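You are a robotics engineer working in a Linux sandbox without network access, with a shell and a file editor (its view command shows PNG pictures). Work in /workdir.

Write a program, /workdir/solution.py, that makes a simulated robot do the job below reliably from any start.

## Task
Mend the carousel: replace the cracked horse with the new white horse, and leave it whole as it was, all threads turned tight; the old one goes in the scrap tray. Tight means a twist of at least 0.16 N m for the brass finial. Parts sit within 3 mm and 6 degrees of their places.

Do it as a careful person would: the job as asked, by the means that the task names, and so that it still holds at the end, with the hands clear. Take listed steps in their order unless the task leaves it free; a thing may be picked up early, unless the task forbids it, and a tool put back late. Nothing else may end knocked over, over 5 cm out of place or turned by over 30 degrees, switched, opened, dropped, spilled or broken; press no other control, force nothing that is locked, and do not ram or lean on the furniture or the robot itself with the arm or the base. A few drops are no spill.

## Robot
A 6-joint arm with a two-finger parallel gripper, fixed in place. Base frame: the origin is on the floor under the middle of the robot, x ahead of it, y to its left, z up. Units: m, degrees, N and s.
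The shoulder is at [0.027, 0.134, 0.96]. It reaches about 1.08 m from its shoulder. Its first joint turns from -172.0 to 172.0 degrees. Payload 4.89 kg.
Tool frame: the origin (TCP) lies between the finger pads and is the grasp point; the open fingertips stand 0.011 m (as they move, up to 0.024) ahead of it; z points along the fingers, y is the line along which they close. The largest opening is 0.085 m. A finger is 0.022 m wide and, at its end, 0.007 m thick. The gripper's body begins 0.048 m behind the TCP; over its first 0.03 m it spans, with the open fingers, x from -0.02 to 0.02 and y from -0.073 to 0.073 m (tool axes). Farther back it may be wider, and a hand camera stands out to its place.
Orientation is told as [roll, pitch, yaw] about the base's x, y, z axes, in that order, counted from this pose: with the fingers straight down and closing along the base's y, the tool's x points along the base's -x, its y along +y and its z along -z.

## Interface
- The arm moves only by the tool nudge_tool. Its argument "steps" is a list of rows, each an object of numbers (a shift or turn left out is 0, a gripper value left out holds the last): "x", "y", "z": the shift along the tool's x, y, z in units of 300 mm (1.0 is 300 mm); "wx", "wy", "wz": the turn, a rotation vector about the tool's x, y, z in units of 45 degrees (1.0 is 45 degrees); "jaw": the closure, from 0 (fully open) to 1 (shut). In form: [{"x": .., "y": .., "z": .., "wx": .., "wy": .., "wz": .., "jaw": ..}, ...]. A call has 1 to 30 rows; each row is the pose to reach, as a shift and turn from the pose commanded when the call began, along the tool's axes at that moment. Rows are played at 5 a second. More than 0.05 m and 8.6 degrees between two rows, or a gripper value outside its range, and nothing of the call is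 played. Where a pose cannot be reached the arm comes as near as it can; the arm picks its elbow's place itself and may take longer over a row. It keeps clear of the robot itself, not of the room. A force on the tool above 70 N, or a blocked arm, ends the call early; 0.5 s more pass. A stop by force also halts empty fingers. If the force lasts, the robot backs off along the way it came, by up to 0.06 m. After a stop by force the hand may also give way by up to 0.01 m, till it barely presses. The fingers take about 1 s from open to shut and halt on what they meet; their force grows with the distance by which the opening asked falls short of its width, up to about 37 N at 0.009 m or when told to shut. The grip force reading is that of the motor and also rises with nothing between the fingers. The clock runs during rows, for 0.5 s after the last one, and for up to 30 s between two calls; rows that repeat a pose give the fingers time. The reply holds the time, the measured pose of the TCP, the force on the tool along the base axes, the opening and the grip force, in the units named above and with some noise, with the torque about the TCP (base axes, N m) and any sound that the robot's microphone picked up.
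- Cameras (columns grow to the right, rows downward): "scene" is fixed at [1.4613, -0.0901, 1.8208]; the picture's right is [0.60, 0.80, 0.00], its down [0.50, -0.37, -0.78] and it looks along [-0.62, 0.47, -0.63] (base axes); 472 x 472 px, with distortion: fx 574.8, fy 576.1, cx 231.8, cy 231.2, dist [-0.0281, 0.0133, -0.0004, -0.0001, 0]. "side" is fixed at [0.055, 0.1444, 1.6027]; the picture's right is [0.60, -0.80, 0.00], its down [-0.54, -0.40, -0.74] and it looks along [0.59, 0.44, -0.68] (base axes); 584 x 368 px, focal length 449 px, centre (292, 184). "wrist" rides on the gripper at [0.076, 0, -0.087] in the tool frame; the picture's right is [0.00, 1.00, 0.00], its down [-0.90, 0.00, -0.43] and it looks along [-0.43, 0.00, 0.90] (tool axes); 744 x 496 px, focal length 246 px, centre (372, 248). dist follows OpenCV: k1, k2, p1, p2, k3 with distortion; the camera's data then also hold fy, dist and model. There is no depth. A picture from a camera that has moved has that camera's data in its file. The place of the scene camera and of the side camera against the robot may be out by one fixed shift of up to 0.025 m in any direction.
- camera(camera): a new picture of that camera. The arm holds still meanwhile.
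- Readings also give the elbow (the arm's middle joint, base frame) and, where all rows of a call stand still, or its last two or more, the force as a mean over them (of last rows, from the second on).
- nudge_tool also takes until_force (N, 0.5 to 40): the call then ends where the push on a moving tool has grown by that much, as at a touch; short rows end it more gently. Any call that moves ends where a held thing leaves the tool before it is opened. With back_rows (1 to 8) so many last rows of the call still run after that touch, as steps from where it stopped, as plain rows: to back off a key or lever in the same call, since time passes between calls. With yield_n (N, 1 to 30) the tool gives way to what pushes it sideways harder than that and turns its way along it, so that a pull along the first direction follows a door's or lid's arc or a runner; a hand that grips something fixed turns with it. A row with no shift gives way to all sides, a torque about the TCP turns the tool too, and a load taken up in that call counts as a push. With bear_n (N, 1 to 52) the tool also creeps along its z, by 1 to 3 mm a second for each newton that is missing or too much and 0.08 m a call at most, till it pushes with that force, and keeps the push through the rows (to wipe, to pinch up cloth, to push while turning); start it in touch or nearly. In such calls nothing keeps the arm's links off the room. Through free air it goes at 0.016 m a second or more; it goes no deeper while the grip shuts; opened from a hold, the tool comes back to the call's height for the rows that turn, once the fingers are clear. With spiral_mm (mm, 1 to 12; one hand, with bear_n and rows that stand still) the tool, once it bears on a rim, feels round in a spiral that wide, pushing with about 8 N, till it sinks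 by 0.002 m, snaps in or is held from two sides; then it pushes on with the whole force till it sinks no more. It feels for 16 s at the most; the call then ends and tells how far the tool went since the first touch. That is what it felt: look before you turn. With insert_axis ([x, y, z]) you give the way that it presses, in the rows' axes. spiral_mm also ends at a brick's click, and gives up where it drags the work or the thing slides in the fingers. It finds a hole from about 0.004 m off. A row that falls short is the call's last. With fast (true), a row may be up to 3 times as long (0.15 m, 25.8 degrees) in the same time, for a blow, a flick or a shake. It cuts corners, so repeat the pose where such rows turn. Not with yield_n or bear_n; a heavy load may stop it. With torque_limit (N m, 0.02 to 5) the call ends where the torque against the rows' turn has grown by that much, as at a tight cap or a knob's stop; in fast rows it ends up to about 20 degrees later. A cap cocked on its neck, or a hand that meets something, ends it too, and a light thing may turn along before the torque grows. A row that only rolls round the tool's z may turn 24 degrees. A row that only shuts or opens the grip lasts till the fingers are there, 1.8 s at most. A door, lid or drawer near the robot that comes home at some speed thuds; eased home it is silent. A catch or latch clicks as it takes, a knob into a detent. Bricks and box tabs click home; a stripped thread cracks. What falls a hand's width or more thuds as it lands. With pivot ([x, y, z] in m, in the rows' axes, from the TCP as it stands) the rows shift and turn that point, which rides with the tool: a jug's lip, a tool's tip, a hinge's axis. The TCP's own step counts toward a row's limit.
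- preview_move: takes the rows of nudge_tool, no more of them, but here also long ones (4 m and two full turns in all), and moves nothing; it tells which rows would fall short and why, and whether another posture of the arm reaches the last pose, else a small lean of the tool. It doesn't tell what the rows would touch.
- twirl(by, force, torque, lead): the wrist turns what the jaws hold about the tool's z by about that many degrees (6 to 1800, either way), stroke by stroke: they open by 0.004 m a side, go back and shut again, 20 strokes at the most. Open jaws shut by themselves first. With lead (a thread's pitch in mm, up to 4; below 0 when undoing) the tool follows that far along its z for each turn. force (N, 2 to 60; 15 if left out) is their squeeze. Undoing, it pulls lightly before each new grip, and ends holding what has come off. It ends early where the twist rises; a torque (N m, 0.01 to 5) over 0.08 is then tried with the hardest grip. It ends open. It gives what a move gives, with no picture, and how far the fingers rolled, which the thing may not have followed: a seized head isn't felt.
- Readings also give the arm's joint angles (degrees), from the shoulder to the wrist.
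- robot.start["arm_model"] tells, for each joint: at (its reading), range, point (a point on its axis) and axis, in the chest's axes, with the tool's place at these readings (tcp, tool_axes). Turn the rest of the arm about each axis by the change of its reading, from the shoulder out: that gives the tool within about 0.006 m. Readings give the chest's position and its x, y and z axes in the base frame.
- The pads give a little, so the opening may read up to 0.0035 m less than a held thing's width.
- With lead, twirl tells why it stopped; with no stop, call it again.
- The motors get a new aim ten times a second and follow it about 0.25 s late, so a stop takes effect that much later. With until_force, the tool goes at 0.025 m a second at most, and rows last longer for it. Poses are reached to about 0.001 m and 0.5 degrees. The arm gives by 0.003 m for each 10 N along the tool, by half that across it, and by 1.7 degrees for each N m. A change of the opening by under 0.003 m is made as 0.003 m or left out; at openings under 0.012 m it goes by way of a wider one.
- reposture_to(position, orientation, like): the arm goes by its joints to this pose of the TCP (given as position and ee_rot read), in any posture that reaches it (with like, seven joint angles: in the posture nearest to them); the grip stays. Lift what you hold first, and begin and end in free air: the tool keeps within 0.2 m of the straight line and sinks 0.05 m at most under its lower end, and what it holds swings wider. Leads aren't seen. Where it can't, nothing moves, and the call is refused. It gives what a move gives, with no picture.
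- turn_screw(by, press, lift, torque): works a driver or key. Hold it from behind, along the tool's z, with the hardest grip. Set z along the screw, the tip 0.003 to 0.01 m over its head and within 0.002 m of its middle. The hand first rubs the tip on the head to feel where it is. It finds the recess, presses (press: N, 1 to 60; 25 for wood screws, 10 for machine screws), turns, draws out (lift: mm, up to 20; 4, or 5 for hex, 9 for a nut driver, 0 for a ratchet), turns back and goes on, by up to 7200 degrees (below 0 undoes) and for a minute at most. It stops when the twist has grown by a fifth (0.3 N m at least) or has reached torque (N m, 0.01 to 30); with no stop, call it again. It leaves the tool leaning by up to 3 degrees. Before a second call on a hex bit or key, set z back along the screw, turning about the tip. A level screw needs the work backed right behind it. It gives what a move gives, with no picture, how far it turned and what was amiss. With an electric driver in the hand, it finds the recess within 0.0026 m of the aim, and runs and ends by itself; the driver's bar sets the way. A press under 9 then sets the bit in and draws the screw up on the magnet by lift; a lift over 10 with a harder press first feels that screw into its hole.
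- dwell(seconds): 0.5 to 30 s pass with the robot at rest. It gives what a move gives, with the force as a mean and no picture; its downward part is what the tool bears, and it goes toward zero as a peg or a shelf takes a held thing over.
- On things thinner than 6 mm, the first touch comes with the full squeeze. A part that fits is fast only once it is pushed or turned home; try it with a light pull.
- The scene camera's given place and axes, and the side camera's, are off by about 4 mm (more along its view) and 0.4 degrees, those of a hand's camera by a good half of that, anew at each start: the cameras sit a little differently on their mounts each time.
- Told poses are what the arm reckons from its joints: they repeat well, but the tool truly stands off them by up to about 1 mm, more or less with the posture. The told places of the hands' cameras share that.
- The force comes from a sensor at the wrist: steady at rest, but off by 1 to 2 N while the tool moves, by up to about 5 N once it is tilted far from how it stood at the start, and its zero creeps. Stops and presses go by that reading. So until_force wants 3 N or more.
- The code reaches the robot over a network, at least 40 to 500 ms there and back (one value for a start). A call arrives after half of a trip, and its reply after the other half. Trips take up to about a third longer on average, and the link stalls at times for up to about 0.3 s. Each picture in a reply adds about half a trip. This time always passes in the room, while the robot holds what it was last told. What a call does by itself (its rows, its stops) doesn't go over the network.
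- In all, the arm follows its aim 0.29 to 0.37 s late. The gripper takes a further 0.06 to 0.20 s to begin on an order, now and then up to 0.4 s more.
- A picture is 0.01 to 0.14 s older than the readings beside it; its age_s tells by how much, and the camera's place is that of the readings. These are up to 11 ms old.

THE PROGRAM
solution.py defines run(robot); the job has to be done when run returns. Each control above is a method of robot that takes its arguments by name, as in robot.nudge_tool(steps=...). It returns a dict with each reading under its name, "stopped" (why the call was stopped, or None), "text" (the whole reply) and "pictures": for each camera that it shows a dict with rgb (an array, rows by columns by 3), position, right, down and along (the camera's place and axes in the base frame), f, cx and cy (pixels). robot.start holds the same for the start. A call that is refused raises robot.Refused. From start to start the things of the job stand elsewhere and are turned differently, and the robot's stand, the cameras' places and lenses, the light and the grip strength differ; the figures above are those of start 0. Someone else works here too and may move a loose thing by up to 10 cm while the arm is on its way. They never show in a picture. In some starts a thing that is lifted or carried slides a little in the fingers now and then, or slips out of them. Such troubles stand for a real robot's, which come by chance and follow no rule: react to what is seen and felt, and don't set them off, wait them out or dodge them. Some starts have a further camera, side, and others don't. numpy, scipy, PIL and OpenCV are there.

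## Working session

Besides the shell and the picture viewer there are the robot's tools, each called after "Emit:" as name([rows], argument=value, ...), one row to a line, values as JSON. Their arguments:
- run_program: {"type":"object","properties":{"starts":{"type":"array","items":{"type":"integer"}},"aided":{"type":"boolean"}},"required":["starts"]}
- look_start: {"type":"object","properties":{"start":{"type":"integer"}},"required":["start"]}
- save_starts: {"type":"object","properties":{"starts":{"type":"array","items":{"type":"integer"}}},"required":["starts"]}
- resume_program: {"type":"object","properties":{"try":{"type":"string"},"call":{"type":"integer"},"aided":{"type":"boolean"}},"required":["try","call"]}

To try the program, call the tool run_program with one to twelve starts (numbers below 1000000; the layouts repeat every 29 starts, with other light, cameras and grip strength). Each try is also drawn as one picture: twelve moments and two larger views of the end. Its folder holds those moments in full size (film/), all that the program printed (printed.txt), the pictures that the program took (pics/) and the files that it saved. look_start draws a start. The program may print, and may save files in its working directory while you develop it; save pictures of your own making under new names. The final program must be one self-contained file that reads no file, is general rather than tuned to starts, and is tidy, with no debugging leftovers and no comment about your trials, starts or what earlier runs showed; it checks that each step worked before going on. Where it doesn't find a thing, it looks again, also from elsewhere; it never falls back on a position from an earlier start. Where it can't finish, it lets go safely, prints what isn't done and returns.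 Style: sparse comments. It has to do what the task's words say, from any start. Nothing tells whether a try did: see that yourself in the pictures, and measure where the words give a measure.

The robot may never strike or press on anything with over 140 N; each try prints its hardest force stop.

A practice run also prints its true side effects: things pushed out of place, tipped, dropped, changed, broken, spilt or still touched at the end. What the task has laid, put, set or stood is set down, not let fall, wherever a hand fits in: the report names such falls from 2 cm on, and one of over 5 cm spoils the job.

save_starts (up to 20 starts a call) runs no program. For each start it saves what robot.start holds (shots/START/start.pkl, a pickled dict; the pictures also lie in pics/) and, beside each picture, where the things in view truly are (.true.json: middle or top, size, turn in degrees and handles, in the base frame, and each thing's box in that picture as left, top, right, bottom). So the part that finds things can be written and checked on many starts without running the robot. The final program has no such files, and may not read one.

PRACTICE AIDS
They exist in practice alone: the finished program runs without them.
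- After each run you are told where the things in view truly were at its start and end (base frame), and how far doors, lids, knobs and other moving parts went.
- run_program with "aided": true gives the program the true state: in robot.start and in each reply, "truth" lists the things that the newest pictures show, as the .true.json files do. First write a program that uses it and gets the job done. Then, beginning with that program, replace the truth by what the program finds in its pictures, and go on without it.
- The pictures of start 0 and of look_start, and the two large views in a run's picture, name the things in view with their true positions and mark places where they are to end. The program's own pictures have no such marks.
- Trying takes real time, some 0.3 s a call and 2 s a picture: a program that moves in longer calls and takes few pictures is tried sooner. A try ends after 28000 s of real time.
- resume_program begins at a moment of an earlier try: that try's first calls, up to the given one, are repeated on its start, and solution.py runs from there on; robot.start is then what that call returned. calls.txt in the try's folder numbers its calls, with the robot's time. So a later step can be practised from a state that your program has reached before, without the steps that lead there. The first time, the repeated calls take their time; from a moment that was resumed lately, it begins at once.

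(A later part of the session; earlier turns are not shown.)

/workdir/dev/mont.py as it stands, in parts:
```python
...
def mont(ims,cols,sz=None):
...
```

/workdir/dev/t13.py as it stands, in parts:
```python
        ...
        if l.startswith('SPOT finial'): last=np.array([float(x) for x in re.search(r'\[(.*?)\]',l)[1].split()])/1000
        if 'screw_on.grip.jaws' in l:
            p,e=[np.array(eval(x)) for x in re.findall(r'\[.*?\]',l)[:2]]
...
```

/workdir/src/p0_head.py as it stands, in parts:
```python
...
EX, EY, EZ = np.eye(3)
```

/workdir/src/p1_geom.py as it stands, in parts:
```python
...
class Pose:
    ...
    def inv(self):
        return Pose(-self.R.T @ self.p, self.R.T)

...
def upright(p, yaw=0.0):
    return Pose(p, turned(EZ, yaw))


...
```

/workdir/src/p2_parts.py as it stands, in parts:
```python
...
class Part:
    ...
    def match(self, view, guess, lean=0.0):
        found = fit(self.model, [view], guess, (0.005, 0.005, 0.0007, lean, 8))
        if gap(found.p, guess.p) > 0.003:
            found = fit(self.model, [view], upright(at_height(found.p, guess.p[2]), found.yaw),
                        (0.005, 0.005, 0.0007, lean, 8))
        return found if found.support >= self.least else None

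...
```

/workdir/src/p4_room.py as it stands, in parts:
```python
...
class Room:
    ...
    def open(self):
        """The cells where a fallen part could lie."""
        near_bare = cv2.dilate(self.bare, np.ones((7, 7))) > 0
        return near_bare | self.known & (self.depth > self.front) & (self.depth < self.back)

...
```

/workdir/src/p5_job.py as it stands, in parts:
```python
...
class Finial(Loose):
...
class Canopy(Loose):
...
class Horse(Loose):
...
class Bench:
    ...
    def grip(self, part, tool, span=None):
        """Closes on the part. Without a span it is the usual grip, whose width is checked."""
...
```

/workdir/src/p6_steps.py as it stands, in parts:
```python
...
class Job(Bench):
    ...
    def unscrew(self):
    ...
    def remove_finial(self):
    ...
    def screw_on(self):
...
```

```bash
cd /workdir; sed -n '228,330p' runs/025_start48/printed.txt | cut -c1-215 | sed 's/screw_on\.//' | awk 'NR<22 || (NR>44 && NR<75)'; for s in 30 32 34 36 38 40 42 44 46; do grep -E "start_thread.(roll|touch|pull)" runs/025_start$s/printed.txt | awk '{printf "%s %s %s %s %s %s| ", $6,$10,$11,$12,$13,$14} END {print ""}'; done
```

```text
  #174 355.3 start_thread.roll [0.6194, 0.594, 1.0184] [-0.2, -0.2, -163.1] F[-2.5, 3.8, 2.7] T-0.25 w0.0245 g34 q6 -160  
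  #175 360.4 start_thread.roll [0.6191, 0.5945, 1.0213] [-0.2, 0.5, -38.6] F[-5.0, 3.3, 2.8] T-0.01 w0.0245 g33 q6 76  
  #176 362.4 start_thread.pull_test.touch [0.6182, 0.5948, 1.021] [-0.2, 0.8, -38.4] F[-3.8, 2.6, -2.1] T-0.01 w0.0245 g34 q6 76 stopped in row 6: TOUCH 
  #177 364.3 regrip.jaws [0.618, 0.5945, 1.0212] [-0.2, 0.8, -38.2] F[-1.27, 1.09, -1.38] T0.00 w0.0336 g0 q6 75  
  #178 367.4 regrip.roll [0.6197, 0.5934, 1.0216] [-0.4, -0.5, -163.2] F[-0.1, -0.1, -0.6] T0.00 w0.0336 g0 q6 -160  
  #179 368.7 regrip.settle.go [0.6206, 0.5931, 1.0204] [-0.1, -0.3, -163.2] F[-2.3, 2.0, -0.9] T0.03 w0.0339 g1 q6 -160  
  #180 370.2 regrip.jaws [0.6199, 0.5943, 1.0216] [-0.3, 0.0, -163.2] F[-2.35, 5.0, 1.0] T-0.02 w0.0245 g10 q6 -160  
  #181 374.1 roll [0.619, 0.5936, 1.0216] [0.2, 0.4, -38.8] F[-5.6, 5.4, 3.8] T0.01 w0.0245 g10 q6 76  
  #182 376.4 regrip.jaws [0.6179, 0.5949, 1.0213] [0.2, 0.5, -38.8] F[-1.32, 1.27, -1.07] T0.00 w0.0339 g0 q6 76  
  #183 379.4 regrip.roll [0.6209, 0.5935, 1.0196] [-0.3, 0.0, -162.7] F[-1.1, 3.8, -0.9] T-0.02 w0.0347 g2 q6 -160  
  #184 380.7 regrip.settle.go [0.6207, 0.5932, 1.0193] [-0.2, 0.2, -162.9] F[-1.8, 4.9, 0.8] T-0.03 w0.0353 g2 q6 -160  
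  #185 382.9 regrip.jaws [0.6205, 0.5931, 1.0196] [-0.3, 0.1, -162.7] F[-2.63, 5.31, 1.44] T-0.01 w0.0252 g12 q6 -160  
  #186 386.8 roll [0.62, 0.5934, 1.0201] [0.2, 0.0, -38.5] F[-3.1, 5.9, 3.3] T0.03 w0.0245 g12 q6 76  
  #187 389.1 regrip.jaws [0.6189, 0.5946, 1.0197] [0.3, 0.4, -38.2] F[-0.92, 1.18, -1.1] T0.00 w0.0339 g0 q6 75  
  #188 392.2 regrip.roll [0.6214, 0.5936, 1.0181] [0.2, 0.1, -163.1] F[0.0, 4.8, -0.5] T-0.03 w0.0347 g2 q6 -160  
  #189 393.4 regrip.settle.go [0.6213, 0.5929, 1.0181] [0.1, 0.1, -163.1] F[-0.4, 5.0, -0.2] T-0.02 w0.0353 g3 q6 -160  
  #190 394.7 regrip.settle.go [0.6213, 0.5929, 1.0181] [0.1, 0.1, -163.1] F[-0.4, 4.9, -0.1] T-0.02 w0.0347 g2 q6 -160  
  #191 396.0 regrip.settle.go [0.6211, 0.5919, 1.0183] [0.2, 0.1, -163.1] F[0.3, 5.2, -0.5] T-0.03 w0.0347 g2 q6 -160  
  #192 397.3 regrip.jaws [0.6206, 0.5929, 1.0189] [-0.1, 0.1, -162.9] F[-1.48, 5.86, 0.98] T0.01 w0.0248 g10 q6 -160  
  #193 400.8 roll [0.623, 0.5911, 1.018] [0.2, -0.1, -38.6] F[4.1, 3.6, 0.5] T0.01 w0.0248 g10 q6 76  
  #194 402.6 regrip.jaws [0.6232, 0.591, 1.0178] [0.4, -0.1, -38.7] F[0.8, 1.25, -0.83] T0.03 w0.0343 g1 q6 76  
  #218 444.7 regrip.jaws [0.621, 0.5905, 1.0175] [0.4, 0.2, -162.8] F[-0.01, -3.64, 0.39] T-0.04 w0.0248 g11 q6 -160  
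  #219 446.4 roll [0.6226, 0.5948, 1.017] [-0.7, 0.1, 130.4] F[3.0, 1.8, -2.3] T0.01 w0.0245 g10 q6 -93 stopped in row 4: the torque grew by the amount asked 
  #220 448.2 regrip.jaws [0.6226, 0.5948, 1.0169] [-0.6, 0.1, 130.7] F[0.03, 0.68, -0.69] T0.01 w0.0339 g0 q6 -94  
  #221 449.9 regrip.roll [0.6217, 0.5939, 1.0178] [-0.1, 0.5, -162.8] F[-1.4, -1.8, -0.7] T-0.01 w0.0343 g1 q6 -160  
  #222 451.2 regrip.settle.go [0.6193, 0.5929, 1.0161] [0.1, 0.1, -162.9] F[-0.6, -0.5, -0.8] T0.00 w0.0343 g0 q6 -160  
  #223 452.5 regrip.settle.go [0.6205, 0.592, 1.0159] [0.1, 0.1, -162.9] F[-0.8, 0.0, -0.9] T0.00 w0.0343 g0 q6 -160  
  #224 453.8 regrip.settle.go [0.6204, 0.592, 1.0159] [0.1, 0.1, -162.9] F[-0.8, 0.0, -0.8] T0.01 w0.0343 g0 q6 -160  
  #225 455.3 regrip.jaws [0.6213, 0.5906, 1.016] [0.5, 0.1, -163.0] F[0.13, -3.74, 0.43] T-0.04 w0.0248 g12 q6 -160  
  #226 463.5 roll [0.6249, 0.591, 1.0159] [-0.2, -0.6, 0.5] F[3.1, -0.7, -2.2] T0.00 w0.0245 g10 q6 36 stopped in row 24: the torque grew by the amount asked 
  #227 465.4 regrip.jaws [0.6246, 0.5912, 1.0163] [-0.2, -0.8, 0.5] F[0.47, -0.3, -1.04] T0.01 w0.0339 g0 q6 37  
  #228 467.3 regrip.roll [0.6238, 0.5914, 1.0165] [-0.3, 0.2, 90.3] F[1.2, -1.0, -0.6] T-0.01 w0.0343 g1 q6 -53  
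  #229 468.6 regrip.settle.go [0.6217, 0.5924, 1.0162] [-0.4, -0.2, 90.2] F[5.2, -1.5, 1.7] T0.02 w0.0353 g3 q6 -53  
  #230 469.8 regrip.settle.go [0.6209, 0.5924, 1.0156] [-0.4, -0.2, 90.2] F[5.3, -0.3, 2.1] T0.02 w0.0353 g4 q6 -53  
  #231 471.1 regrip.settle.go [0.6205, 0.5929, 1.0151] [0.2, 0.0, 89.8] F[6.0, -0.2, 1.8] T0.03 w0.0353 g4 q6 -53  
  #232 472.6 regrip.jaws [0.6207, 0.593, 1.0157] [-0.1, -0.1, 89.9] F[6.07, -0.62, 2.04] T0.03 w0.0248 g34 q6 -53  
  #233 482.6 twirl [0.6232, 0.586, 1.0139] [-1.2, 0.1, -89.9] F[-1.18, -0.22, -1.46] T0.00 w0.0374 g0 q6 126  ['fingers rolled: 180.0', 'strokes: 2']
  #234 507.3 twirl [0.624, 0.5912, 1.0141] [-0.8, 0.3, -89.9] F[-1.44, -0.41, -1.13] T0.00 w0.0374 g0 q6 127  ['fingers rolled: 180.0', 'strokes: 3']
  #235 532.1 twirl [0.6239, 0.5908, 1.0138] [-0.5, 0.6, -89.8] F[-1.19, -0.31, -0.74] T0.00 w0.0374 g0 q6 126  ['fingers rolled: 180.0', 'strokes: 3']
Could not screw the finial tight: the finial does not get tight.
  #236 534.8 recover.feel [0.6239, 0.5908, 1.0138] [-0.5, 0.6, -89.8] F[-1.06, -0.12, -0.64] T0.00 w0.0374 g0 q6 126  
  #237 536.1 recover.release.jaws [0.6239, 0.5908, 1.0138] [-0.5, 0.6, -89.8] F[-1.05, -0.09, -0.65] T0.01 w0.0536 g0 q6 126  
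  #238 537.6 recover.release.go [0.6235, 0.5908, 1.0438] [-0.5, 0.7, -89.8] F[-0.6, -0.4, -1.5] T0.00 w0.0536 g0 q6 126  
  #239 538.7 recover.jaws [0.6235, 0.5908, 1.0437] [-0.5, 0.6, -89.8] F[-0.59, -0.4, -1.3] T0.00 w0.0536 g0 q6 126  
  #240 540.4 recover.go [0.6236, 0.5909, 1.0642] [-0.5, 0.6, -89.8] F[-0.2, 0.5, -0.8] T0.01 w0.0536 g0 q6 126  
  #241 546.4 grip_on_rod.sight.travel.go [0.6216, 0.5922, 1.0604] [0.1, 0.1, 68.5] F[-0.9, -0.2, -0.6] T0.01 w0.0448 g0 q6 -31  
  #242 548.5 grip_on_rod.sight.travel.go [0.6209, 0.5931, 1.0448] [0.1, 0.0, 89.6] F[-0.9, 0.3, -0.9] T0.02 w0.0448 g0 q6 -52  
LOOK v38 #243 548.5 grip_on_rod.sight.look [0.6209, 0.5931, 1.0448] [0.1, 0.0, 89.6]
SPOT canopy v38 [622.1 590.6 933.6] yaw 10.0 lean 0.0 sup 0.88  TRUE [0.623, 0.591, 0.961] yaw -80.0 tilt 0 z [0.934, 0.989]
SPOT tray v38 [405.8 514.9 800.1] yaw -0.1 lean 0.0 sup 0.52  TRUE [0.405, 0.514, 0.804] yaw 0.0 tilt None z None
SPOT block v38 [854.7 476.7 800. ] yaw -5.3 lean 0.0 sup 1.00  TRUE [0.857, 0.477, 0.808] yaw -5.0 tilt 0 z [0.8, 0.816]
1.0215] F[0.1, -0.2, 0.9] T-0.01 w0.0248| 1.0198] F[-0.4, 0.0, 3.0] T-0.21 w0.0244| 1.019] F[-0.2, -0.9, 3.4] T0.03 w0.0244| 1.0191] F[-0.5, -1.3, -1.2] T0.00 w0.0244| 
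1.0215] F[-0.3, -0.5, 0.0] T0.01 w0.0252| 1.0192] F[-0.9, 2.2, 2.5] T-0.16 w0.0252| 1.0183] F[1.0, -0.4, 2.7] T0.03 w0.0252| 1.0183] F[0.1, -0.7, -1.5] T-0.02 w0.0252| 
1.0211] F[0.4, -0.4, 0.4] T0.02 w0.0252| 1.0191] F[-1.5, 1.5, 2.7] T-0.36 w0.0249| 1.0183] F[2.9, 2.6, 2.5] T0.03 w0.0249| 1.0183] F[0.5, 0.2, -1.0] T-0.01 w0.0249| 
1.0206] F[-0.5, 0.0, 1.4] T0.00 w0.0249| 1.0193] F[-0.8, 0.3, 3.0] T-0.22 w0.0244| 1.0185] F[2.0, 1.1, 3.5] T0.03 w0.0244| 1.0185] F[-0.1, 0.4, -0.5] T0.02 w0.0244| 
1.0218] F[0.4, 0.6, 0.4] T0.01 w0.0251| 1.0193] F[-0.2, 0.4, 2.7] T-0.19 w0.0251| 1.0186] F[-2.2, 0.8, 2.6] T0.04 w0.0251| 1.0186] F[-2.6, -0.3, -2.0] T-0.03 w0.0251| 
1.0207] F[-0.1, 0.6, 0.2] T0.03 w0.0251| 1.0186] F[-0.3, 1.4, 2.5] T-0.42 w0.0251| 1.0181] F[-1.6, 3.6, 4.8] T0.05 w0.0251| 1.0181] F[-1.4, 1.3, -1.4] T0.03 w0.0251| 
1.0213] F[0.5, -2.3, -3.7] T0.04 w0.0247| 1.0213] F[0.5, -0.7, 3.4] T0.04 w0.0247| 1.0206] F[1.8, -0.2, 3.0] T0.05 w0.0243| 1.0206] F[0.4, -1.3, -2.1] T0.02 w0.0243| 
1.021] F[-0.3, -0.8, 0.4] T0.01 w0.0247| 1.0192] F[0.0, -5.0, 2.1] T-0.14 w0.0247| 1.0185] F[4.2, -4.7, 2.7] T0.02 w0.0247| 1.0184] F[2.9, -3.6, -0.3] T0.00 w0.0247| 
1.0216] F[-0.3, 0.1, 1.0] T0.02 w0.0252| 1.02] F[0.8, 0.7, 3.4] T-0.49 w0.0249| 1.0191] F[-1.1, 2.6, 3.5] T0.01 w0.0249| 1.0191] F[-0.6, 0.4, -0.9] T0.01 w0.0249| 
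```

```bash
cd /workdir; sed -n '196,229p' runs/025_start48/printed.txt | cut -c1-215 | sed 's/screw_on\.//'; grep -E "^MOUNT" runs/025_start48/printed.txt; sed -n '249,272p' runs/025_start48/printed.txt | grep -E " roll " | cut -c1-200; tail -5 runs/025_start48/printed.txt | cut -c1-200; grep -E "twirl" runs/025_start48/printed.txt | cut -c1-250
```

```text
HAND canopy [ 621.1  592.4 1006.9] yaw -0.0 lean 0.2 sup 0.76 moved [-0.   0.1 -0.6]  TRUE [0.622, 0.592, 1.035] yaw -30.0 tilt 0 z [1.007, 1.063]
  #148 296.8 close_canopy.seat.settle.go [0.6168, 0.5879, 1.0563] [-0.2, -15.4, 46.5] F[-1.1, -0.4, -1.4] T0.01 w0.0290 g33 q6 -10  
  #149 298.1 close_canopy.seat.feel [0.6168, 0.5879, 1.0564] [-0.2, -15.4, 46.5] F[-1.22, -0.47, -1.25] T0.00 w0.0290 g34 q6 -10  
  #150 305.0 close_canopy.seat.touch [0.6168, 0.5883, 0.9998] [-0.2, -15.4, 46.5] F[-0.9, -0.5, -1.7] T0.01 w0.0290 g34 q6 -10  
  #151 306.3 close_canopy.seat.touch [0.6163, 0.5879, 0.9993] [-0.3, -15.5, 46.6] F[-0.9, 0.1, -0.3] T0.00 w0.0290 g34 q6 -10 stopped in row 3: TOUCH 
  #152 307.6 close_canopy.seat.feel [0.6163, 0.5879, 0.9993] [-0.3, -15.5, 46.6] F[-1.16, -0.14, -0.06] T-0.01 w0.0290 g34 q6 -10  
  #153 309.0 close_canopy.release.jaws [0.6163, 0.5879, 0.9993] [-0.3, -15.5, 46.6] F[-1.2, -0.43, -0.04] T-0.01 w0.0455 g0 q6 -10  
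  #154 310.7 close_canopy.release.go [0.6103, 0.5823, 1.0287] [-0.3, -15.5, 46.6] F[-0.7, -0.5, -0.3] T-0.01 w0.0455 g0 q6 -10  
LOOK v32 #155 310.7 close_canopy.canopy_sits.look [0.6103, 0.5823, 1.0287] [-0.3, -15.5, 46.6]
SPOT canopy v32 [620.4 592.4 933.8] yaw 0.1 lean 0.0 sup 0.86  TRUE [0.621, 0.593, 0.961] yaw -30.0 tilt 0 z [0.934, 0.989]
  #156 314.4 take_finial.stand.locate.close_ups.travel.go [0.7354, 0.4865, 0.9183] [0.1, -10.1, 35.7] F[-1.4, -0.4, -0.3] T0.02 w0.0455 g0 q6 -10  
LOOK v33 #157 314.4 take_finial.stand.locate.close_ups.look [0.7354, 0.4865, 0.9183] [0.1, -10.1, 35.7]
  #158 319.7 take_finial.stand.locate.close_ups.travel.go [0.7525, 0.4778, 0.9181] [-0.1, -10.0, 95.8] F[-0.6, -0.1, -0.2] T0.00 w0.0455 g0 q6 -73  
LOOK v34 #159 319.7 take_finial.stand.locate.close_ups.look [0.7525, 0.4778, 0.9181] [-0.1, -10.0, 95.8]
  #160 326.6 take_finial.stand.locate.close_ups.travel.go [0.7337, 0.5056, 0.9183] [0.0, -9.9, -24.0] F[-1.0, 0.1, -0.5] T0.03 w0.0455 g0 q6 54  
LOOK v35 #161 326.6 take_finial.stand.locate.close_ups.look [0.7337, 0.5056, 0.9183] [0.0, -9.9, -24.0]
SIGHTINGS finial ['v33', 'v34', 'v35'] near [751. 498. 810.] 0.68 [751. 498. 815.] lean 4 course -158 | 0.68 [750. 497. 815.] lean 4 course -155  TRUE [0.752, 0.498, 0.815] yaw 8.0 tilt 0 z [0.8, 0.83]
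  #162 335.3 take_finial.sight.travel.go [0.7516, 0.4979, 0.8557] [-0.1, 0.0, 35.7] F[-1.0, -0.2, -0.4] T0.00 w0.0455 g0 q6 -9  
LOOK v36 #163 335.3 take_finial.sight.look [0.7516, 0.4979, 0.8557] [-0.1, 0.0, 35.7]
SPOT finial v36 [750.7 497.8 800. ] yaw -63.3 lean 0.0 sup 0.84  TRUE [0.752, 0.498, 0.815] yaw 8.0 tilt 0 z [0.8, 0.83]
  #164 337.0 take_finial.grip.settle.go [0.75, 0.4978, 0.8562] [-0.1, 0.0, 35.7] F[-0.8, -0.8, -0.7] T0.00 w0.0455 g0 q6 -9  
  #165 338.3 take_finial.grip.settle.go [0.7508, 0.4985, 0.856] [-0.1, 0.0, 35.7] F[-1.5, -1.2, -0.5] T0.01 w0.0455 g0 q6 -9  
  #166 339.6 take_finial.grip.settle.go [0.7508, 0.4985, 0.856] [-0.1, 0.0, 35.7] F[-1.3, -1.3, -0.7] T0.01 w0.0455 g0 q6 -9  
  #167 342.1 take_finial.grip.touch [0.7508, 0.4975, 0.8259] [-0.1, 0.0, 35.7] F[-1.1, 0.3, -0.1] T0.03 w0.0455 g0 q6 -9  
  #168 343.5 take_finial.grip.jaws [0.7507, 0.4976, 0.826] [0.2, 0.0, 35.7] F[-1.03, -0.21, 0.12] T0.01 w0.0252 g34 q6 -9  
  #169 345.2 take_finial.go [0.7508, 0.4975, 0.8378] [0.3, 0.0, 35.7] F[-0.7, -0.5, -1.7] T-0.01 w0.0252 g34 q6 -9  
  #170 349.5 start_thread.over_rod.carry.go [0.6206, 0.5928, 1.0362] [0.2, 0.0, 79.1] F[-0.94, 0.21, -0.96] T0.00 w0.0252 g34 q6 -42  
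LOOK v37 #171 349.5 start_thread.over_rod.look [0.6206, 0.5928, 1.0362] [0.2, 0.0, 79.1]
HAND finial [ 620.5  592.9 1010.2] yaw -19.9 lean 0.0 sup -1.00 moved [0. 0. 0.]  TRUE [0.621, 0.593, 1.025] yaw 52.0 tilt 0 z [1.01, 1.04]
SPOT canopy v37 [620.5 592.7 933.6] yaw 0.1 lean 0.0 sup 0.81  TRUE [0.621, 0.593, 0.961] yaw -30.0 tilt 0 z [0.934, 0.989]
  #172 351.2 start_thread.settle.go [0.6206, 0.5927, 1.0273] [0.2, 0.0, 79.0] F[-0.9, -0.2, -1.0] T0.01 w0.0252 g34 q6 -42  
  #173 353.1 start_thread.touch [0.6213, 0.5925, 1.0211] [0.1, 0.0, 79.0] F[-0.8, -0.9, -0.4] T0.02 w0.0252 g34 q6 -42 stopped in row 5: TOUCH 
  #174 355.3 start_thread.roll [0.6194, 0.594, 1.0184] [-0.2, -0.2, -163.1] F[-2.5, 3.8, 2.7] T-0.25 w0.0245 g34 q6 -160  
  #175 360.4 start_thread.roll [0.6191, 0.5945, 1.0213] [-0.2, 0.5, -38.6] F[-5.0, 3.3, 2.8] T-0.01 w0.0245 g33 q6 76  
MOUNT [ 1.43  0.09 -2.04] [-0.21 -0.08 -0.16] [621.4 592.9 933.8] yaw -0.2 lean 0.0 sup 0.85 facing 90.0 front 0.383 back 0.793
  #270 620.0 screw_on.release.go [0.6209, 0.5904, 1.0448] [0.1, -0.4, 79.8] F[-0.4, -0.7, -1.2] T0.00 w0.0539 g0 q6 -43  
  #271 622.9 finish.travel.go [0.5395, 0.5039, 1.1699] [0.0, 0.0, 66.5] F[-0.9, -0.01, -0.57] T0.00 w0.0539 g0 q6 -31  
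The carousel is mended.
CPU 14
                                                                                                                                                                                                        
  #233 482.6 screw_on.twirl [0.6232, 0.586, 1.0139] [-1.2, 0.1, -89.9] F[-1.18, -0.22, -1.46] T0.00 w0.0374 g0 q6 126  ['fingers rolled: 180.0', 'strokes: 2']
  #234 507.3 screw_on.twirl [0.624, 0.5912, 1.0141] [-0.8, 0.3, -89.9] F[-1.44, -0.41, -1.13] T0.00 w0.0374 g0 q6 127  ['fingers rolled: 180.0', 'strokes: 3']
  #235 532.1 screw_on.twirl [0.6239, 0.5908, 1.0138] [-0.5, 0.6, -89.8] F[-1.19, -0.31, -0.74] T0.00 w0.0374 g0 q6 126  ['fingers rolled: 180.0', 'strokes: 3']
  #268 617.0 screw_on.twirl [0.6208, 0.5904, 1.0149] [0.1, -0.4, 79.8] F[-1.18, -0.55, -1.04] T0.01 w0.0381 g0 q6 -43 the twist at the wrist rose to the torque asked for ['fingers rolled: 9.0', 'strokes: 2']
```

```bash
cd /workdir; python3 - <<'E'
from dev.data import *
ims=[]
for n in ('v35','v36','v37','v38'):
    v=V('025_start48',n); print(n,v.d['who'],[ (t['name'],t.get('centre'),t.get('yaw'),t.get('tilt')) for t in v.d['truth'] if t['name'] in('brass finial','striped canopy','carousel base')])
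    ims.append(cv2.resize(np.ascontiguousarray(v.raw[60:420,172:572,::-1][::-1,::-1]),None,fx=1.2,fy=1.2,interpolation=cv2.INTER_CUBIC))
cv2.imwrite('dev/m1.png',mont(ims,2))
E
```

```text
v35 screw_on.take_finial.stand.locate.close_ups.look [('carousel base', [0.622, 0.593, 0.899], -30.0, 0), ('striped canopy', [0.621, 0.593, 0.961], -30.0, 0), ('brass finial', [0.752, 0.498, 0.815], 8.0, 0)]
v36 screw_on.take_finial.sight.look [('carousel base', [0.622, 0.593, 0.899], -30.0, 0), ('striped canopy', [0.621, 0.593, 0.961], -30.0, 0), ('brass finial', [0.752, 0.498, 0.815], 8.0, 0)]
v37 screw_on.start_thread.over_rod.look [('carousel base', [0.622, 0.593, 0.899], -30.0, 0), ('striped canopy', [0.621, 0.593, 0.961], -30.0, 0), ('brass finial', [0.621, 0.593, 1.025], 52.0, 0)]
v38 screw_on.grip_on_rod.sight.look [('carousel base', [0.624, 0.591, 0.899], -51.0, 0), ('striped canopy', [0.623, 0.591, 0.961], -80.0, 0), ('brass finial', [0.624, 0.591, 1.006], -44.0, 0)]
```

View /workdir/dev/m1.png

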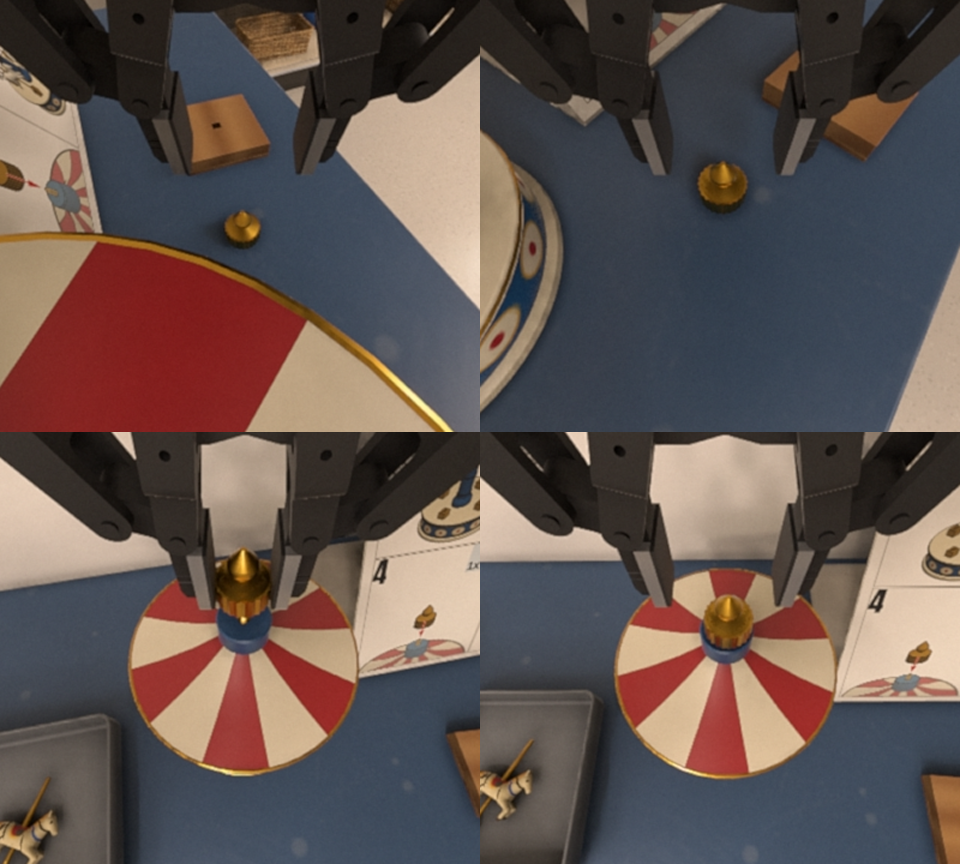

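```bash
cd /workdir; python3 - <<'E'
import re,glob,numpy as np
for tag in ('020','025'):
  for d in sorted(glob.glob(f'runs/{tag}_*')):
    out={}
    for l in open(d+'/printed.txt'):
        m=re.match(r'  #\d+ \S+ (remove_finial.unscrew.roll|screw_on.roll) \[(.*?)\] \[.*?\] F\[(.*?)\] T(\S+)',l)
        if m:
            F=np.array(eval(m[3])); out.setdefault(m[1][:3],[]).append('%.0f%s'%(np.hypot(*F[:2]),'s' if 'torque grew' in l else ''))
    print(d[5:],' | '.join(' '.join(v) for v in out.values()))
E
sed -n '335,420p' runs/025_start40/printed.txt | grep -v -E "settle|feel" | cut -c1-200 | sed 's/fit_new\.//' | tail -42
```

```text
020_start0 1 0 0 1 1 0 0 1 0 0 | 2 1 4 1 1 3 3 2 1s
020_start11 3 1 4 3 3 3 3 3 4 2 | 6 3 2 2 0 3 3 1 0s
020_start13 4 5 4 3 3 4 3 4 3 1 | 4 4 4 3 3 1 3 3 1s
020_start2 2 3 2 0 1 1 1 1 0 1 | 3 1 3 0 0 0 0 1 1s
020_start21 0 3 0 4 1 1 4 3 3 0 | 0 4 4 3 2 3 3 0 1s
020_start22 4 0 0 0 0 0 1 0 5 1 | 3 2 4 2 1 1 4 3 0s
020_start4 0 4 3 1 4 3 1 3 1 1 | 5 6 3 3 4 3 4 3 1s
020_start6 3 4 4 0 4 2 4 4 4 0 | 3 0 0 1 1 3 1 1 1s
020_start8 1 0 0 0 1 0 1 3 3 4 | 1 0 0 0 1 0 1 1 1s
020_start9 4 2 4 5 3 5 2 3 4 4 | 3 3 5 4 3 2 1 3 0s
025_start30 4 4 3 0 0 0 1 4 4 1 | 3 4 1 3 3 3 1 0 1s
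025_start32 5 0 0 0 3 4 3 0 0 0 | 1 1 4 2 1 0 0 1 1s
025_start34 5 5 4 4 1 0 1 0 3 1 | 0 4 4 0 3 3 3 0 0s
025_start36 2 1 1 1 1 1 4 4 3 1 | 2 2 2 2 2 1 1 2 0s
025_start38 0 5 5 0 4 1 5 4 0 1 | 3 1 4 1 0 0 0 4 1s
025_start40 0 1 0 4 0 1 1 0 4 1 | 1 3 3 3 3 3 1 0 1s
025_start42 1 2 3 3 2 3 2 1 3 0 | 4 1 4 3 1 3 3 4 0s
025_start44 1 0 0 1 0 0 0 0 0 1 | 5 5 5 5 5 5 5 4 2s
025_start46 1 1 0 1 0 0 0 0 1 0 | 0 1 0 0 1 0 0 0 0s
025_start48 2 2 5 5 4 4 5 1 1 1 | 8 7 5 4s 5 3s 3s 3s 2 5 1s
  #286 422.3 stand_new.locate.close_ups.travel.go [0.4474, 0.5534, 0.9963] [0.1, -10.1, 54.9] F[0.2, 1.2, 0.5] T0.01 w0.0448 g0 q6 -12  
LOOK v65 #287 422.3 stand_new.locate.close_ups.look [0.4474, 0.5534, 0.9963] [0.1, -10.1, 54.9]
  #288 426.9 stand_new.locate.close_ups.travel.go [0.4898, 0.5572, 0.9971] [-0.1, -9.8, 135.0] F[-0.1, 0.5, 0.5] T0.03 w0.0448 g0 q6 -97  
LOOK v66 #289 426.9 stand_new.locate.close_ups.look [0.4898, 0.5572, 0.9971] [-0.1, -9.8, 135.0]
SIGHTINGS new horse ['v64', 'v65', 'v66'] near [466. 580. 810.] 0.43 [525. 486. 827.] lean 105 course -4 | 0.38 [519. 486. 830.] lean 76 course 175  TRUE [0.526, 0.487, 0.826] yaw 176.0 tilt 76 z [0.7
  #290 434.9 stand_new.locate.close_ups.travel.go [0.5387, 0.4667, 0.9185] [0.0, -10.0, 105.6] F[0.4, 0.8, 0.1] T0.04 w0.0448 g0 q6 -76  
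LOOK v67 #291 434.9 stand_new.locate.close_ups.look [0.5387, 0.4667, 0.9185] [0.0, -10.0, 105.6]
  #292 440.0 stand_new.locate.close_ups.travel.go [0.5205, 0.4717, 0.9186] [-0.1, -9.9, 45.8] F[0.3, 1.2, 0.1] T0.00 w0.0448 g0 q6 -12  
LOOK v68 #293 440.0 stand_new.locate.close_ups.look [0.5205, 0.4717, 0.9186] [-0.1, -9.9, 45.8]
  #294 445.0 stand_new.locate.close_ups.travel.go [0.5151, 0.4904, 0.9181] [0.0, -10.0, -14.4] F[0.6, 1.0, 0.3] T0.00 w0.0448 g0 q6 52  
LOOK v69 #295 445.0 stand_new.locate.close_ups.look [0.5151, 0.4904, 0.9181] [0.0, -10.0, -14.4]
SIGHTINGS new horse ['v67', 'v68', 'v69'] near [534. 485. 810.] 0.68 [526. 486. 826.] lean 76 course 175 | 0.68 [526. 486. 826.] lean 76 course 175  TRUE [0.526, 0.487, 0.826] yaw 176.0 tilt 76 z [0.7
  #296 456.1 stand_new.pick_up.travel.go [0.4635, 0.4917, 1.0606] [-30.9, 36.8, 129.9] F[0.7, 2.9, -1.4] T-0.30 w0.0181 g0 q6 -99  
  #297 459.3 stand_new.pick_up.travel.go [0.4521, 0.4927, 0.8613] [-0.4, 54.9, 174.8] F[1.3, 3.6, -0.5] T-0.40 w0.0181 g0 q6 -135  
  #298 461.7 stand_new.pick_up.grip.touch [0.477, 0.4904, 0.8448] [-0.4, 54.8, 174.8] F[0.7, 3.5, -1.3] T-0.39 w0.0181 g0 q6 -138  
  #300 464.6 stand_new.pick_up.grip.jaws [0.4768, 0.4905, 0.8438] [0.2, 55.2, 175.2] F[0.71, 3.79, -1.16] T-0.42 w0.0041 g34 q6 -138  
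  #301 466.0 stand_new.pick_up.go [0.4768, 0.4903, 0.8555] [0.2, 55.2, 175.2] F[0.5, 3.6, -1.9] T-0.43 w0.0041 g35 q6 -138  
  #302 472.6 stand_new.carry.go [0.6076, 0.5628, 0.9263] [-18.3, -22.2, 26.5] F[0.7, 2.1, -1.1] T-0.13 w0.0041 g35 q6 17  
  #303 475.4 stand_new.carry.go [0.6475, 0.5851, 0.9376] [0.4, -20.9, -24.0] F[0.42, 1.62, -0.66] T-0.07 w0.0041 g34 q6 63  
LOOK v70 #304 475.4 stand_new.look [0.6475, 0.5851, 0.9376] [0.4, -20.9, -24.0]
HAND new horse [651.7 583.8 835.3] yaw -23.3 lean 0.6 sup 0.67 moved [-0.9  0.6 -0.2]  TRUE [0.652, 0.584, 0.886] yaw -24.0 tilt 1 z [0.835, 0.937]
SPOT block v70 [653.6 583.6 799.8] yaw -23.6 lean 0.0 sup 0.92  TRUE [0.654, 0.584, 0.808] yaw -24.0 tilt 0 z [0.8, 0.816]
  #307 481.1 stand_new.seat.touch [0.6504, 0.5852, 0.907] [0.0, -20.5, -24.2] F[1.0, 1.8, 0.8] T-0.08 w0.0041 g34 q6 64 stopped in row 11: TOUCH 
  #309 483.6 stand_new.release.jaws [0.6504, 0.5852, 0.907] [0.0, -20.5, -24.2] F[0.62, 1.76, 0.11] T-0.08 w0.0200 g0 q6 64  
  #310 485.1 stand_new.release.go [0.6404, 0.5894, 0.9348] [0.0, -20.5, -24.2] F[0.8, 1.9, -0.3] T-0.11 w0.0200 g0 q6 64  
  #311 490.3 take_new.sight.travel.go [0.6115, 0.5412, 1.02] [0.0, -15.1, 64.6] F[0.4, 1.4, 0.4] T0.02 w0.0200 g0 q6 -32  
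LOOK v71 #312 490.3 take_new.sight.look [0.6115, 0.5412, 1.02] [0.0, -15.1, 64.6]
SPOT block v71 [653.  583.1 800.1] yaw -23.4 lean 0.0 sup 0.90  TRUE [0.654, 0.584, 0.808] yaw -24.0 tilt 0 z [0.8, 0.816]
  #313 493.0 take_new.sight.travel.go [0.6448, 0.5638, 0.9439] [0.2, -24.9, 66.4] F[0.4, 2.3, 0.1] T-0.01 w0.0200 g0 q6 -34  
LOOK v72 #314 493.0 take_new.sight.look [0.6448, 0.5638, 0.9439] [0.2, -24.9, 66.4]
SPOT block v72 [653.3 583.1 799.7] yaw -23.6 lean 0.0 sup 0.79  TRUE [0.654, 0.584, 0.808] yaw -24.0 tilt 0 z [0.8, 0.816]
MATCH new horse [653.3 583.  804.6] yaw -24.2 lean 0.4 sup 0.90 guess [653.3 583.1 804.7] yaw -23.6 lean 0.0 sup -1.00  TRUE [0.655, 0.584, 0.855] yaw -24.0 tilt 0 z [0.805, 0.906]
  #316 496.9 take_new.grip.touch [0.6511, 0.5766, 0.9108] [0.2, -24.8, 65.9] F[-0.2, 1.6, 0.0] T-0.01 w0.0200 g0 q6 -33  
  #317 498.6 take_new.grip.jaws [0.651, 0.5765, 0.9109] [0.0, -25.3, 66.0] F[0.05, 1.7, 0.17] T0.02 w0.0041 g35 q6 -33  
  #318 500.4 take_new.go [0.6507, 0.5767, 0.931] [0.0, -25.3, 66.0] F[0.4, 1.8, -1.4] T-0.01 w0.0041 g34 q6 -33  
LOOK v73 #319 500.4 look [0.6507, 0.5767, 0.931] [0.0, -25.3, 66.0]
HAND new horse [653.2 583.1 824.4] yaw -24.1 lean 0.5 sup 0.85 moved [ 0.2 -0.1 -0.3]  TRUE [0.655, 0.583, 0.876] yaw -24.0 tilt 0 z [0.825, 0.926]
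SPOT carousel v73 [477.3 627.6 799.8] yaw -9.7 lean 0.0 sup 0.55  TRUE [0.477, 0.629, 0.899] yaw -10.0 tilt 0 z [0.8, 0.998]
  #320 502.4 carry.go [0.5816, 0.5615, 0.9341] [-0.6, -25.0, 74.5] F[0.5, 2.1, -0.5] T0.01 w0.0000 g31 q6 -40 stopped in row 5: the held thing left the tool 
Could not fit the new horse: stopped in row 5: the held thing left the tool; the commanded pose is now the measured one.
  #322 506.7 recover.go [0.5817, 0.5615, 0.9542] [-0.5, -24.9, 74.5] F[0.0, 1.5, -1.0] T-0.02 w0.0000 g31 q6 -40  
LOOK v74 #323 506.7 recover.look [0.5817, 0.5615, 0.9542] [-0.5, -24.9, 74.5]
```

```bash
cd /workdir; grep -n "take_new.grip.jaws" runs/025_start40/printed.txt | head -1; awk 'NR>=150 && NR<=361' runs/025_start40/printed.txt | grep -v -E "settle|feel|SPOT carousel|^LOOK" | cut -c1-190 | sed 's/fit_new\.//' | awk 'NR>6' | head -48
```

```text
155:  #120 235.8 fit_new.take_new.grip.jaws [0.651, 0.5772, 0.9111] [0.5, -24.8, 66.1] F[-0.2, 1.58, -0.47] T-0.03 w0.0041 g35 q6 -33  
HAND new horse [536.2 557.5 863.5] yaw -9.6 lean 0.2 sup -1.00 moved [0. 0. 0.]  TRUE [0.541, 0.562, 0.901] yaw -14.0 tilt 9 z [0.848, 0.953]
  #125 243.0 go [0.4663, 0.5736, 0.9701] [-0.5, -24.5, 79.9] F[0.3, 1.3, -0.8] T0.02 w0.0041 g34 q6 -39  
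HAND new horse [468.  579.5 863.3] yaw -10.1 lean 0.2 sup -1.00 moved [0. 0. 0.]  TRUE [0.473, 0.583, 0.9] yaw -16.0 tilt 10 z [0.848, 0.953]
  #131 249.4 seat.touch [0.4661, 0.573, 0.9618] [-0.2, -24.3, 79.8] F[0.5, 1.7, 0.4] T0.00 w0.0041 g35 q6 -39 stopped in row 3: TOUCH 
HAND new horse [467.4 578.6 855.1] yaw -10.1 lean 0.1 sup -1.00 moved [0. 0. 0.]  TRUE [0.473, 0.584, 0.892] yaw -16.0 tilt 11 z [0.84, 0.945]
  #134 252.1 seat.go [0.4659, 0.5731, 0.9627] [-0.2, -24.2, 79.8] F[0.2, 1.3, -0.5] T0.03 w0.0041 g35 q6 -39  
HAND new horse [467.  578.5 855.9] yaw -10.1 lean 0.2 sup -1.00 moved [0. 0. 0.]  TRUE [0.472, 0.584, 0.893] yaw -16.0 tilt 11 z [0.841, 0.945]
  #140 258.5 seat.touch [0.467, 0.573, 0.9618] [-0.3, -24.3, 80.3] F[-0.3, 2.0, 0.9] T-0.04 w0.0041 g35 q6 -40 stopped in row 3: TOUCH 
HAND new horse [468.  578.4 855. ] yaw -9.6 lean 0.2 sup -1.00 moved [0. 0. 0.]  TRUE [0.473, 0.584, 0.892] yaw -16.0 tilt 10 z [0.84, 0.944]
  #143 261.2 seat.go [0.4668, 0.573, 0.9629] [-0.2, -24.1, 80.3] F[-0.5, 1.4, -0.6] T-0.03 w0.0041 g34 q6 -40  
HAND new horse [469.3 578.4 845.6] yaw -10.8 lean 1.7 sup 0.47 moved [  1.5   0.2 -10.5]  TRUE [0.472, 0.584, 0.893] yaw -16.0 tilt 10 z [0.841, 0.945]
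  #147 266.2 seat.touch [0.4674, 0.5699, 0.9613] [-0.1, -26.0, 81.3] F[0.4, 1.4, 0.2] T0.03 w0.0041 g35 q6 -41 stopped in row 8: TOUCH 
HAND new horse [470.2 579.  844.2] yaw -9.8 lean 0.4 sup -1.00 moved [0. 0. 0.]  TRUE [0.473, 0.583, 0.892] yaw -15.0 tilt 12 z [0.84, 0.944]
  #150 268.9 seat.go [0.4681, 0.5692, 0.9623] [0.7, -25.9, 80.9] F[0.1, 1.6, -0.9] T0.01 w0.0041 g34 q6 -41  
  #151 270.1 seat.touch [0.4681, 0.5696, 0.9614] [0.6, -25.9, 80.9] F[0.3, 1.7, 0.1] T0.02 w0.0041 g35 q6 -41 stopped in row 3: TOUCH 
HAND new horse [469.  580.1 844.2] yaw -10.8 lean 1.9 sup 0.49 moved [-0.7  1.1 -0.1]  TRUE [0.473, 0.583, 0.892] yaw -15.0 tilt 12 z [0.841, 0.943]
  #154 272.8 seat.go [0.4681, 0.572, 0.9628] [-0.5, -24.1, 82.0] F[0.2, 2.8, -0.8] T0.01 w0.0041 g35 q6 -41  
  #155 274.1 seat.touch [0.4683, 0.5723, 0.9618] [-0.6, -24.0, 82.0] F[0.1, 2.0, 0.6] T0.00 w0.0041 g35 q6 -41 stopped in row 3: TOUCH 
HAND new horse [469.9 579.2 844.2] yaw -9.4 lean 0.6 sup 0.46 moved [-0.8  0.5 -0.2]  TRUE [0.473, 0.583, 0.892] yaw -14.0 tilt 10 z [0.84, 0.944]
  #158 276.7 seat.go [0.4687, 0.5712, 0.9628] [-0.9, -24.5, 82.1] F[-0.3, 1.9, -0.6] T-0.02 w0.0041 g35 q6 -42  
  #159 278.0 seat.touch [0.4686, 0.5712, 0.9615] [-0.8, -24.4, 82.1] F[0.0, 1.6, 0.0] T0.01 w0.0041 g35 q6 -42 stopped in row 3: TOUCH 
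HAND new horse [470.9 578.8 843.9] yaw -9.4 lean 0.2 sup -1.00 moved [0. 0. 0.]  TRUE [0.474, 0.583, 0.892] yaw -14.0 tilt 11 z [0.84, 0.944]
  #162 280.6 seat.go [0.4684, 0.571, 0.9625] [-1.2, -24.8, 81.6] F[-0.1, 1.5, -0.5] T-0.01 w0.0041 g35 q6 -41  
  #163 282.1 seat.go [0.468, 0.5704, 0.9751] [-1.2, -24.8, 81.6] F[0.0, 1.0, -1.1] T-0.02 w0.0041 g35 q6 -41  
HAND new horse [470.8 578.9 857.9] yaw -9.8 lean 0.2 sup 0.45 moved [-0.2  0.2  0.4]  TRUE [0.474, 0.583, 0.906] yaw -15.0 tilt 11 z [0.854, 0.958]
  #167 286.9 seat.touch [0.4642, 0.5713, 0.9615] [-1.2, -24.9, 81.6] F[-0.3, 1.3, 0.6] T-0.02 w0.0041 g35 q6 -40 stopped in row 8: TOUCH 
HAND new horse [466.2 579.5 844.4] yaw -10.9 lean 0.3 sup 0.47 moved [-0.3  0.3  0.1]  TRUE [0.47, 0.583, 0.892] yaw -15.0 tilt 12 z [0.84, 0.944]
  #170 289.6 seat.go [0.4644, 0.5707, 0.9622] [-1.4, -24.5, 82.3] F[-0.1, 1.0, -0.7] T0.00 w0.0041 g35 q6 -41  
  #171 290.9 seat.touch [0.4647, 0.5711, 0.9614] [-1.4, -24.5, 82.3] F[0.2, 1.6, 0.1] T-0.01 w0.0041 g35 q6 -41 stopped in row 3: TOUCH 
HAND new horse [466.6 580.  844.4] yaw -9.9 lean 1.2 sup 0.47 moved [-0.6  0.7  0.1]  TRUE [0.47, 0.583, 0.892] yaw -14.0 tilt 11 z [0.84, 0.944]
  #174 293.5 seat.go [0.4629, 0.5733, 0.9628] [-1.7, -23.3, 82.4] F[0.2, 1.3, -0.8] T0.00 w0.0041 g35 q6 -41  
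  #175 294.8 seat.touch [0.4627, 0.5738, 0.9617] [-1.7, -23.3, 82.5] F[0.4, 1.1, -0.4] T0.03 w0.0041 g35 q6 -41 stopped in row 3: TOUCH 
HAND new horse [465.6 581.1 844.4] yaw -10.0 lean 1.2 sup 0.49 moved [ 0.6  0.9 -0.2]  TRUE [0.469, 0.584, 0.892] yaw -14.0 tilt 10 z [0.84, 0.944]
  #178 297.4 seat.go [0.4628, 0.5752, 0.9627] [-2.6, -22.1, 82.8] F[-0.2, 1.2, -1.1] T-0.01 w0.0041 g35 q6 -41  
  #179 298.6 seat.touch [0.4631, 0.5754, 0.9619] [-2.6, -22.2, 82.8] F[-0.1, 1.2, -0.2] T-0.01 w0.0041 g35 q6 -41 stopped in row 3: TOUCH 
HAND new horse [466.7 580.9 844.8] yaw -10.2 lean 0.5 sup 0.46 moved [-0.7  0.9  0.3]  TRUE [0.469, 0.585, 0.892] yaw -14.0 tilt 10 z [0.84, 0.945]
  #182 301.3 seat.go [0.4628, 0.5756, 0.9627] [-2.1, -21.8, 83.2] F[-0.3, 2.1, -0.6] T0.01 w0.0041 g35 q6 -41  
  #183 302.7 seat.go [0.4637, 0.575, 0.9741] [-2.1, -21.5, 83.1] F[0.0, 1.2, -0.9] T-0.02 w0.0041 g34 q6 -41  
HAND new horse [466.4 579.6 856.7] yaw -8.3 lean 0.4 sup 0.51 moved [ 0.2  0.2 -0.2]  TRUE [0.47, 0.584, 0.904] yaw -13.0 tilt 10 z [0.852, 0.957]
  #187 307.7 seat.touch [0.4647, 0.5751, 0.9618] [-1.9, -21.9, 81.3] F[0.6, 1.9, 0.5] T0.03 w0.0041 g35 q6 -40 stopped in row 8: TOUCH 
HAND new horse [467.1 580.3 844.4] yaw -10.0 lean 0.2 sup -1.00 moved [0. 0. 0.]  TRUE [0.47, 0.585, 0.892] yaw -15.0 tilt 10 z [0.84, 0.944]
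  #190 310.5 seat.go [0.4644, 0.5749, 0.9626] [-2.1, -22.0, 81.4] F[0.1, 1.3, -0.3] T0.00 w0.0041 g35 q6 -40  
  #191 311.8 seat.touch [0.4642, 0.5749, 0.9619] [-2.1, -22.2, 81.4] F[0.0, 1.3, 0.2] T0.00 w0.0041 g35 q6 -40 stopped in row 3: TOUCH 
HAND new horse [467.2 580.9 844.6] yaw -10.0 lean 0.3 sup -1.00 moved [0. 0. 0.]  TRUE [0.471, 0.585, 0.892] yaw -15.0 tilt 10 z [0.84, 0.944]
  #194 314.5 seat.go [0.4646, 0.5749, 0.9628] [-1.8, -21.8, 81.3] F[0.0, 1.4, -0.8] T-0.01 w0.0041 g35 q6 -40  
  #195 315.8 seat.touch [0.4644, 0.5754, 0.9618] [-2.3, -21.6, 81.5] F[0.1, 1.6, 0.0] T-0.01 w0.0041 g34 q6 -40 stopped in row 3: TOUCH 
HAND new horse [467.6 580.1 844.4] yaw -9.9 lean 0.3 sup -1.00 moved [0. 0. 0.]  TRUE [0.471, 0.585, 0.892] yaw -15.0 tilt 10 z [0.84, 0.944]
  #198 318.4 seat.go [0.4639, 0.576, 0.9629] [-1.8, -21.9, 81.3] F[-0.1, 1.3, -0.8] T0.00 w0.0041 g35 q6 -40  
```

```bash
cd /workdir; cat > dev/inhand.py <<'E'
from dev.data import *
PARTS={'finial':Finial('finial',finial_model,finial_guesses,0.01,0.45),'canopy':Canopy('canopy',canopy_model,canopy_guesses,60),'new horse':Horse('new horse',horse_model),'cracked horse':Horse('cracked horse',horse_model)}
MID={'finial':0.015,'canopy':0.0275,'new horse':0.0505,'cracked horse':0.0505}
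def cases(tags,names):
    out=[]
    for tag in tags:
      for d in sorted(glob.glob(f'/workdir/runs/{tag}_*')):
        run=os.path.basename(d); lastv=None; seen=set()
        for l in open(d+'/printed.txt'):
            if l.startswith('LOOK'): lastv=l.split()[1]
            if '.grip.jaws' in l: seen=set(); ok='pick_up' not in l; rel=None
            m=re.match(r'HAND (.*?) \[(.*?)\] yaw (\S+) lean (\S+) sup (\S+) moved \[(.*?)\]\s+TRUE (\[.*?\]) yaw (\S+) tilt (\S+)',l)
            if m and m[1] in names and ok and float(m[4])<3 and os.path.exists(f'{d}/{lastv}.pkl'):
                f=lambda t:np.array([float(x) for x in t.split()])/1000
                dd=ld(run,lastv); tool=Pose(dd['p'],dd['R'])
                if rel is None: rel=tool.inv()@upright(f(m[2])-f(m[6]),float(m[3]))
                out.append(dict(run=run,v=lastv,name=m[1],guess=tool@rel,tool=tool,res=f(m[2]),sup=float(m[5]),true=np.array(eval(m[7])),yaw=float(m[8]),tilt=float(m[9])))
    return out
if __name__=='__main__':
    C=cases(sys.argv[1].split(','),sys.argv[2].split(',')); print(len(C)); last=None
    for c in C:
        e=(c['true']-c['guess'](MID[c['name']]*EZ))*1000
        if np.linalg.norm(e)>3 or c['tilt']>3:
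            if last!=(c['run'],c['name']): print(c['run'],c['v'],c['name'],'true-guess',np.round(e),'tilt',c['tilt'],'sup',c['sup'])
            last=(c['run'],c['name'])
E
python3 -m dev.inhand 012,013,014,015,016,017,018,019,020,021,022,025 'new horse,cracked horse,canopy,finial'; ls runs | cut -d_ -f1 | uniq -c | tr '\n' ' '
```

```text
925
015_start8 v10 canopy true-guess [-1. -1. -4.] tilt 0.0 sup 0.78
016_start8 v15 cracked horse true-guess [  0.  -1. -12.] tilt 0.0 sup 0.78
017_start0 v07 finial true-guess [  1.  -0. -12.] tilt 1.0 sup 0.85
018_start11 v24 new horse true-guess [  1.  -0. -11.] tilt 0.0 sup 0.88
019_start19 v07 finial true-guess [0. 0. 3.] tilt 5.0 sup -1.0
019_start19 v12 canopy true-guess [-0.  0. -3.] tilt 0.0 sup 0.77
020_start11 v16 cracked horse true-guess [  1.  -0. -13.] tilt 0.0 sup 0.85
020_start22 v25 new horse true-guess [ 1. -0. -6.] tilt 0.0 sup 0.87
020_start4 v06 finial true-guess [ -0.   0. -12.] tilt 0.0 sup 0.68
020_start8 v26 new horse true-guess [ 1. -2. -3.] tilt 0.0 sup 0.83
021_start3 v44 finial true-guess [ -1.  -1. -12.] tilt 0.0 sup 0.71
022_start12 v38 canopy true-guess [ 0.  0. -6.] tilt 1.0 sup 0.8
022_start20 v35 new horse true-guess [ 1.  1. -5.] tilt 1.0 sup 0.82
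025_start40 v25 new horse true-guess [  5.   5. -13.] tilt 9.0 sup -1.0
025_start40 v90 finial true-guess [ -0.   1. -12.] tilt 0.0 sup 0.85
      1 003       1 004       1 005       1 006       1 007       1 008       1 009       1 010       3 011       3 012       4 013       1 014      12 015       6 016       6 017      12 018       8 019      10 020       8 021       8 022       1 023       1 024      10 025 
```

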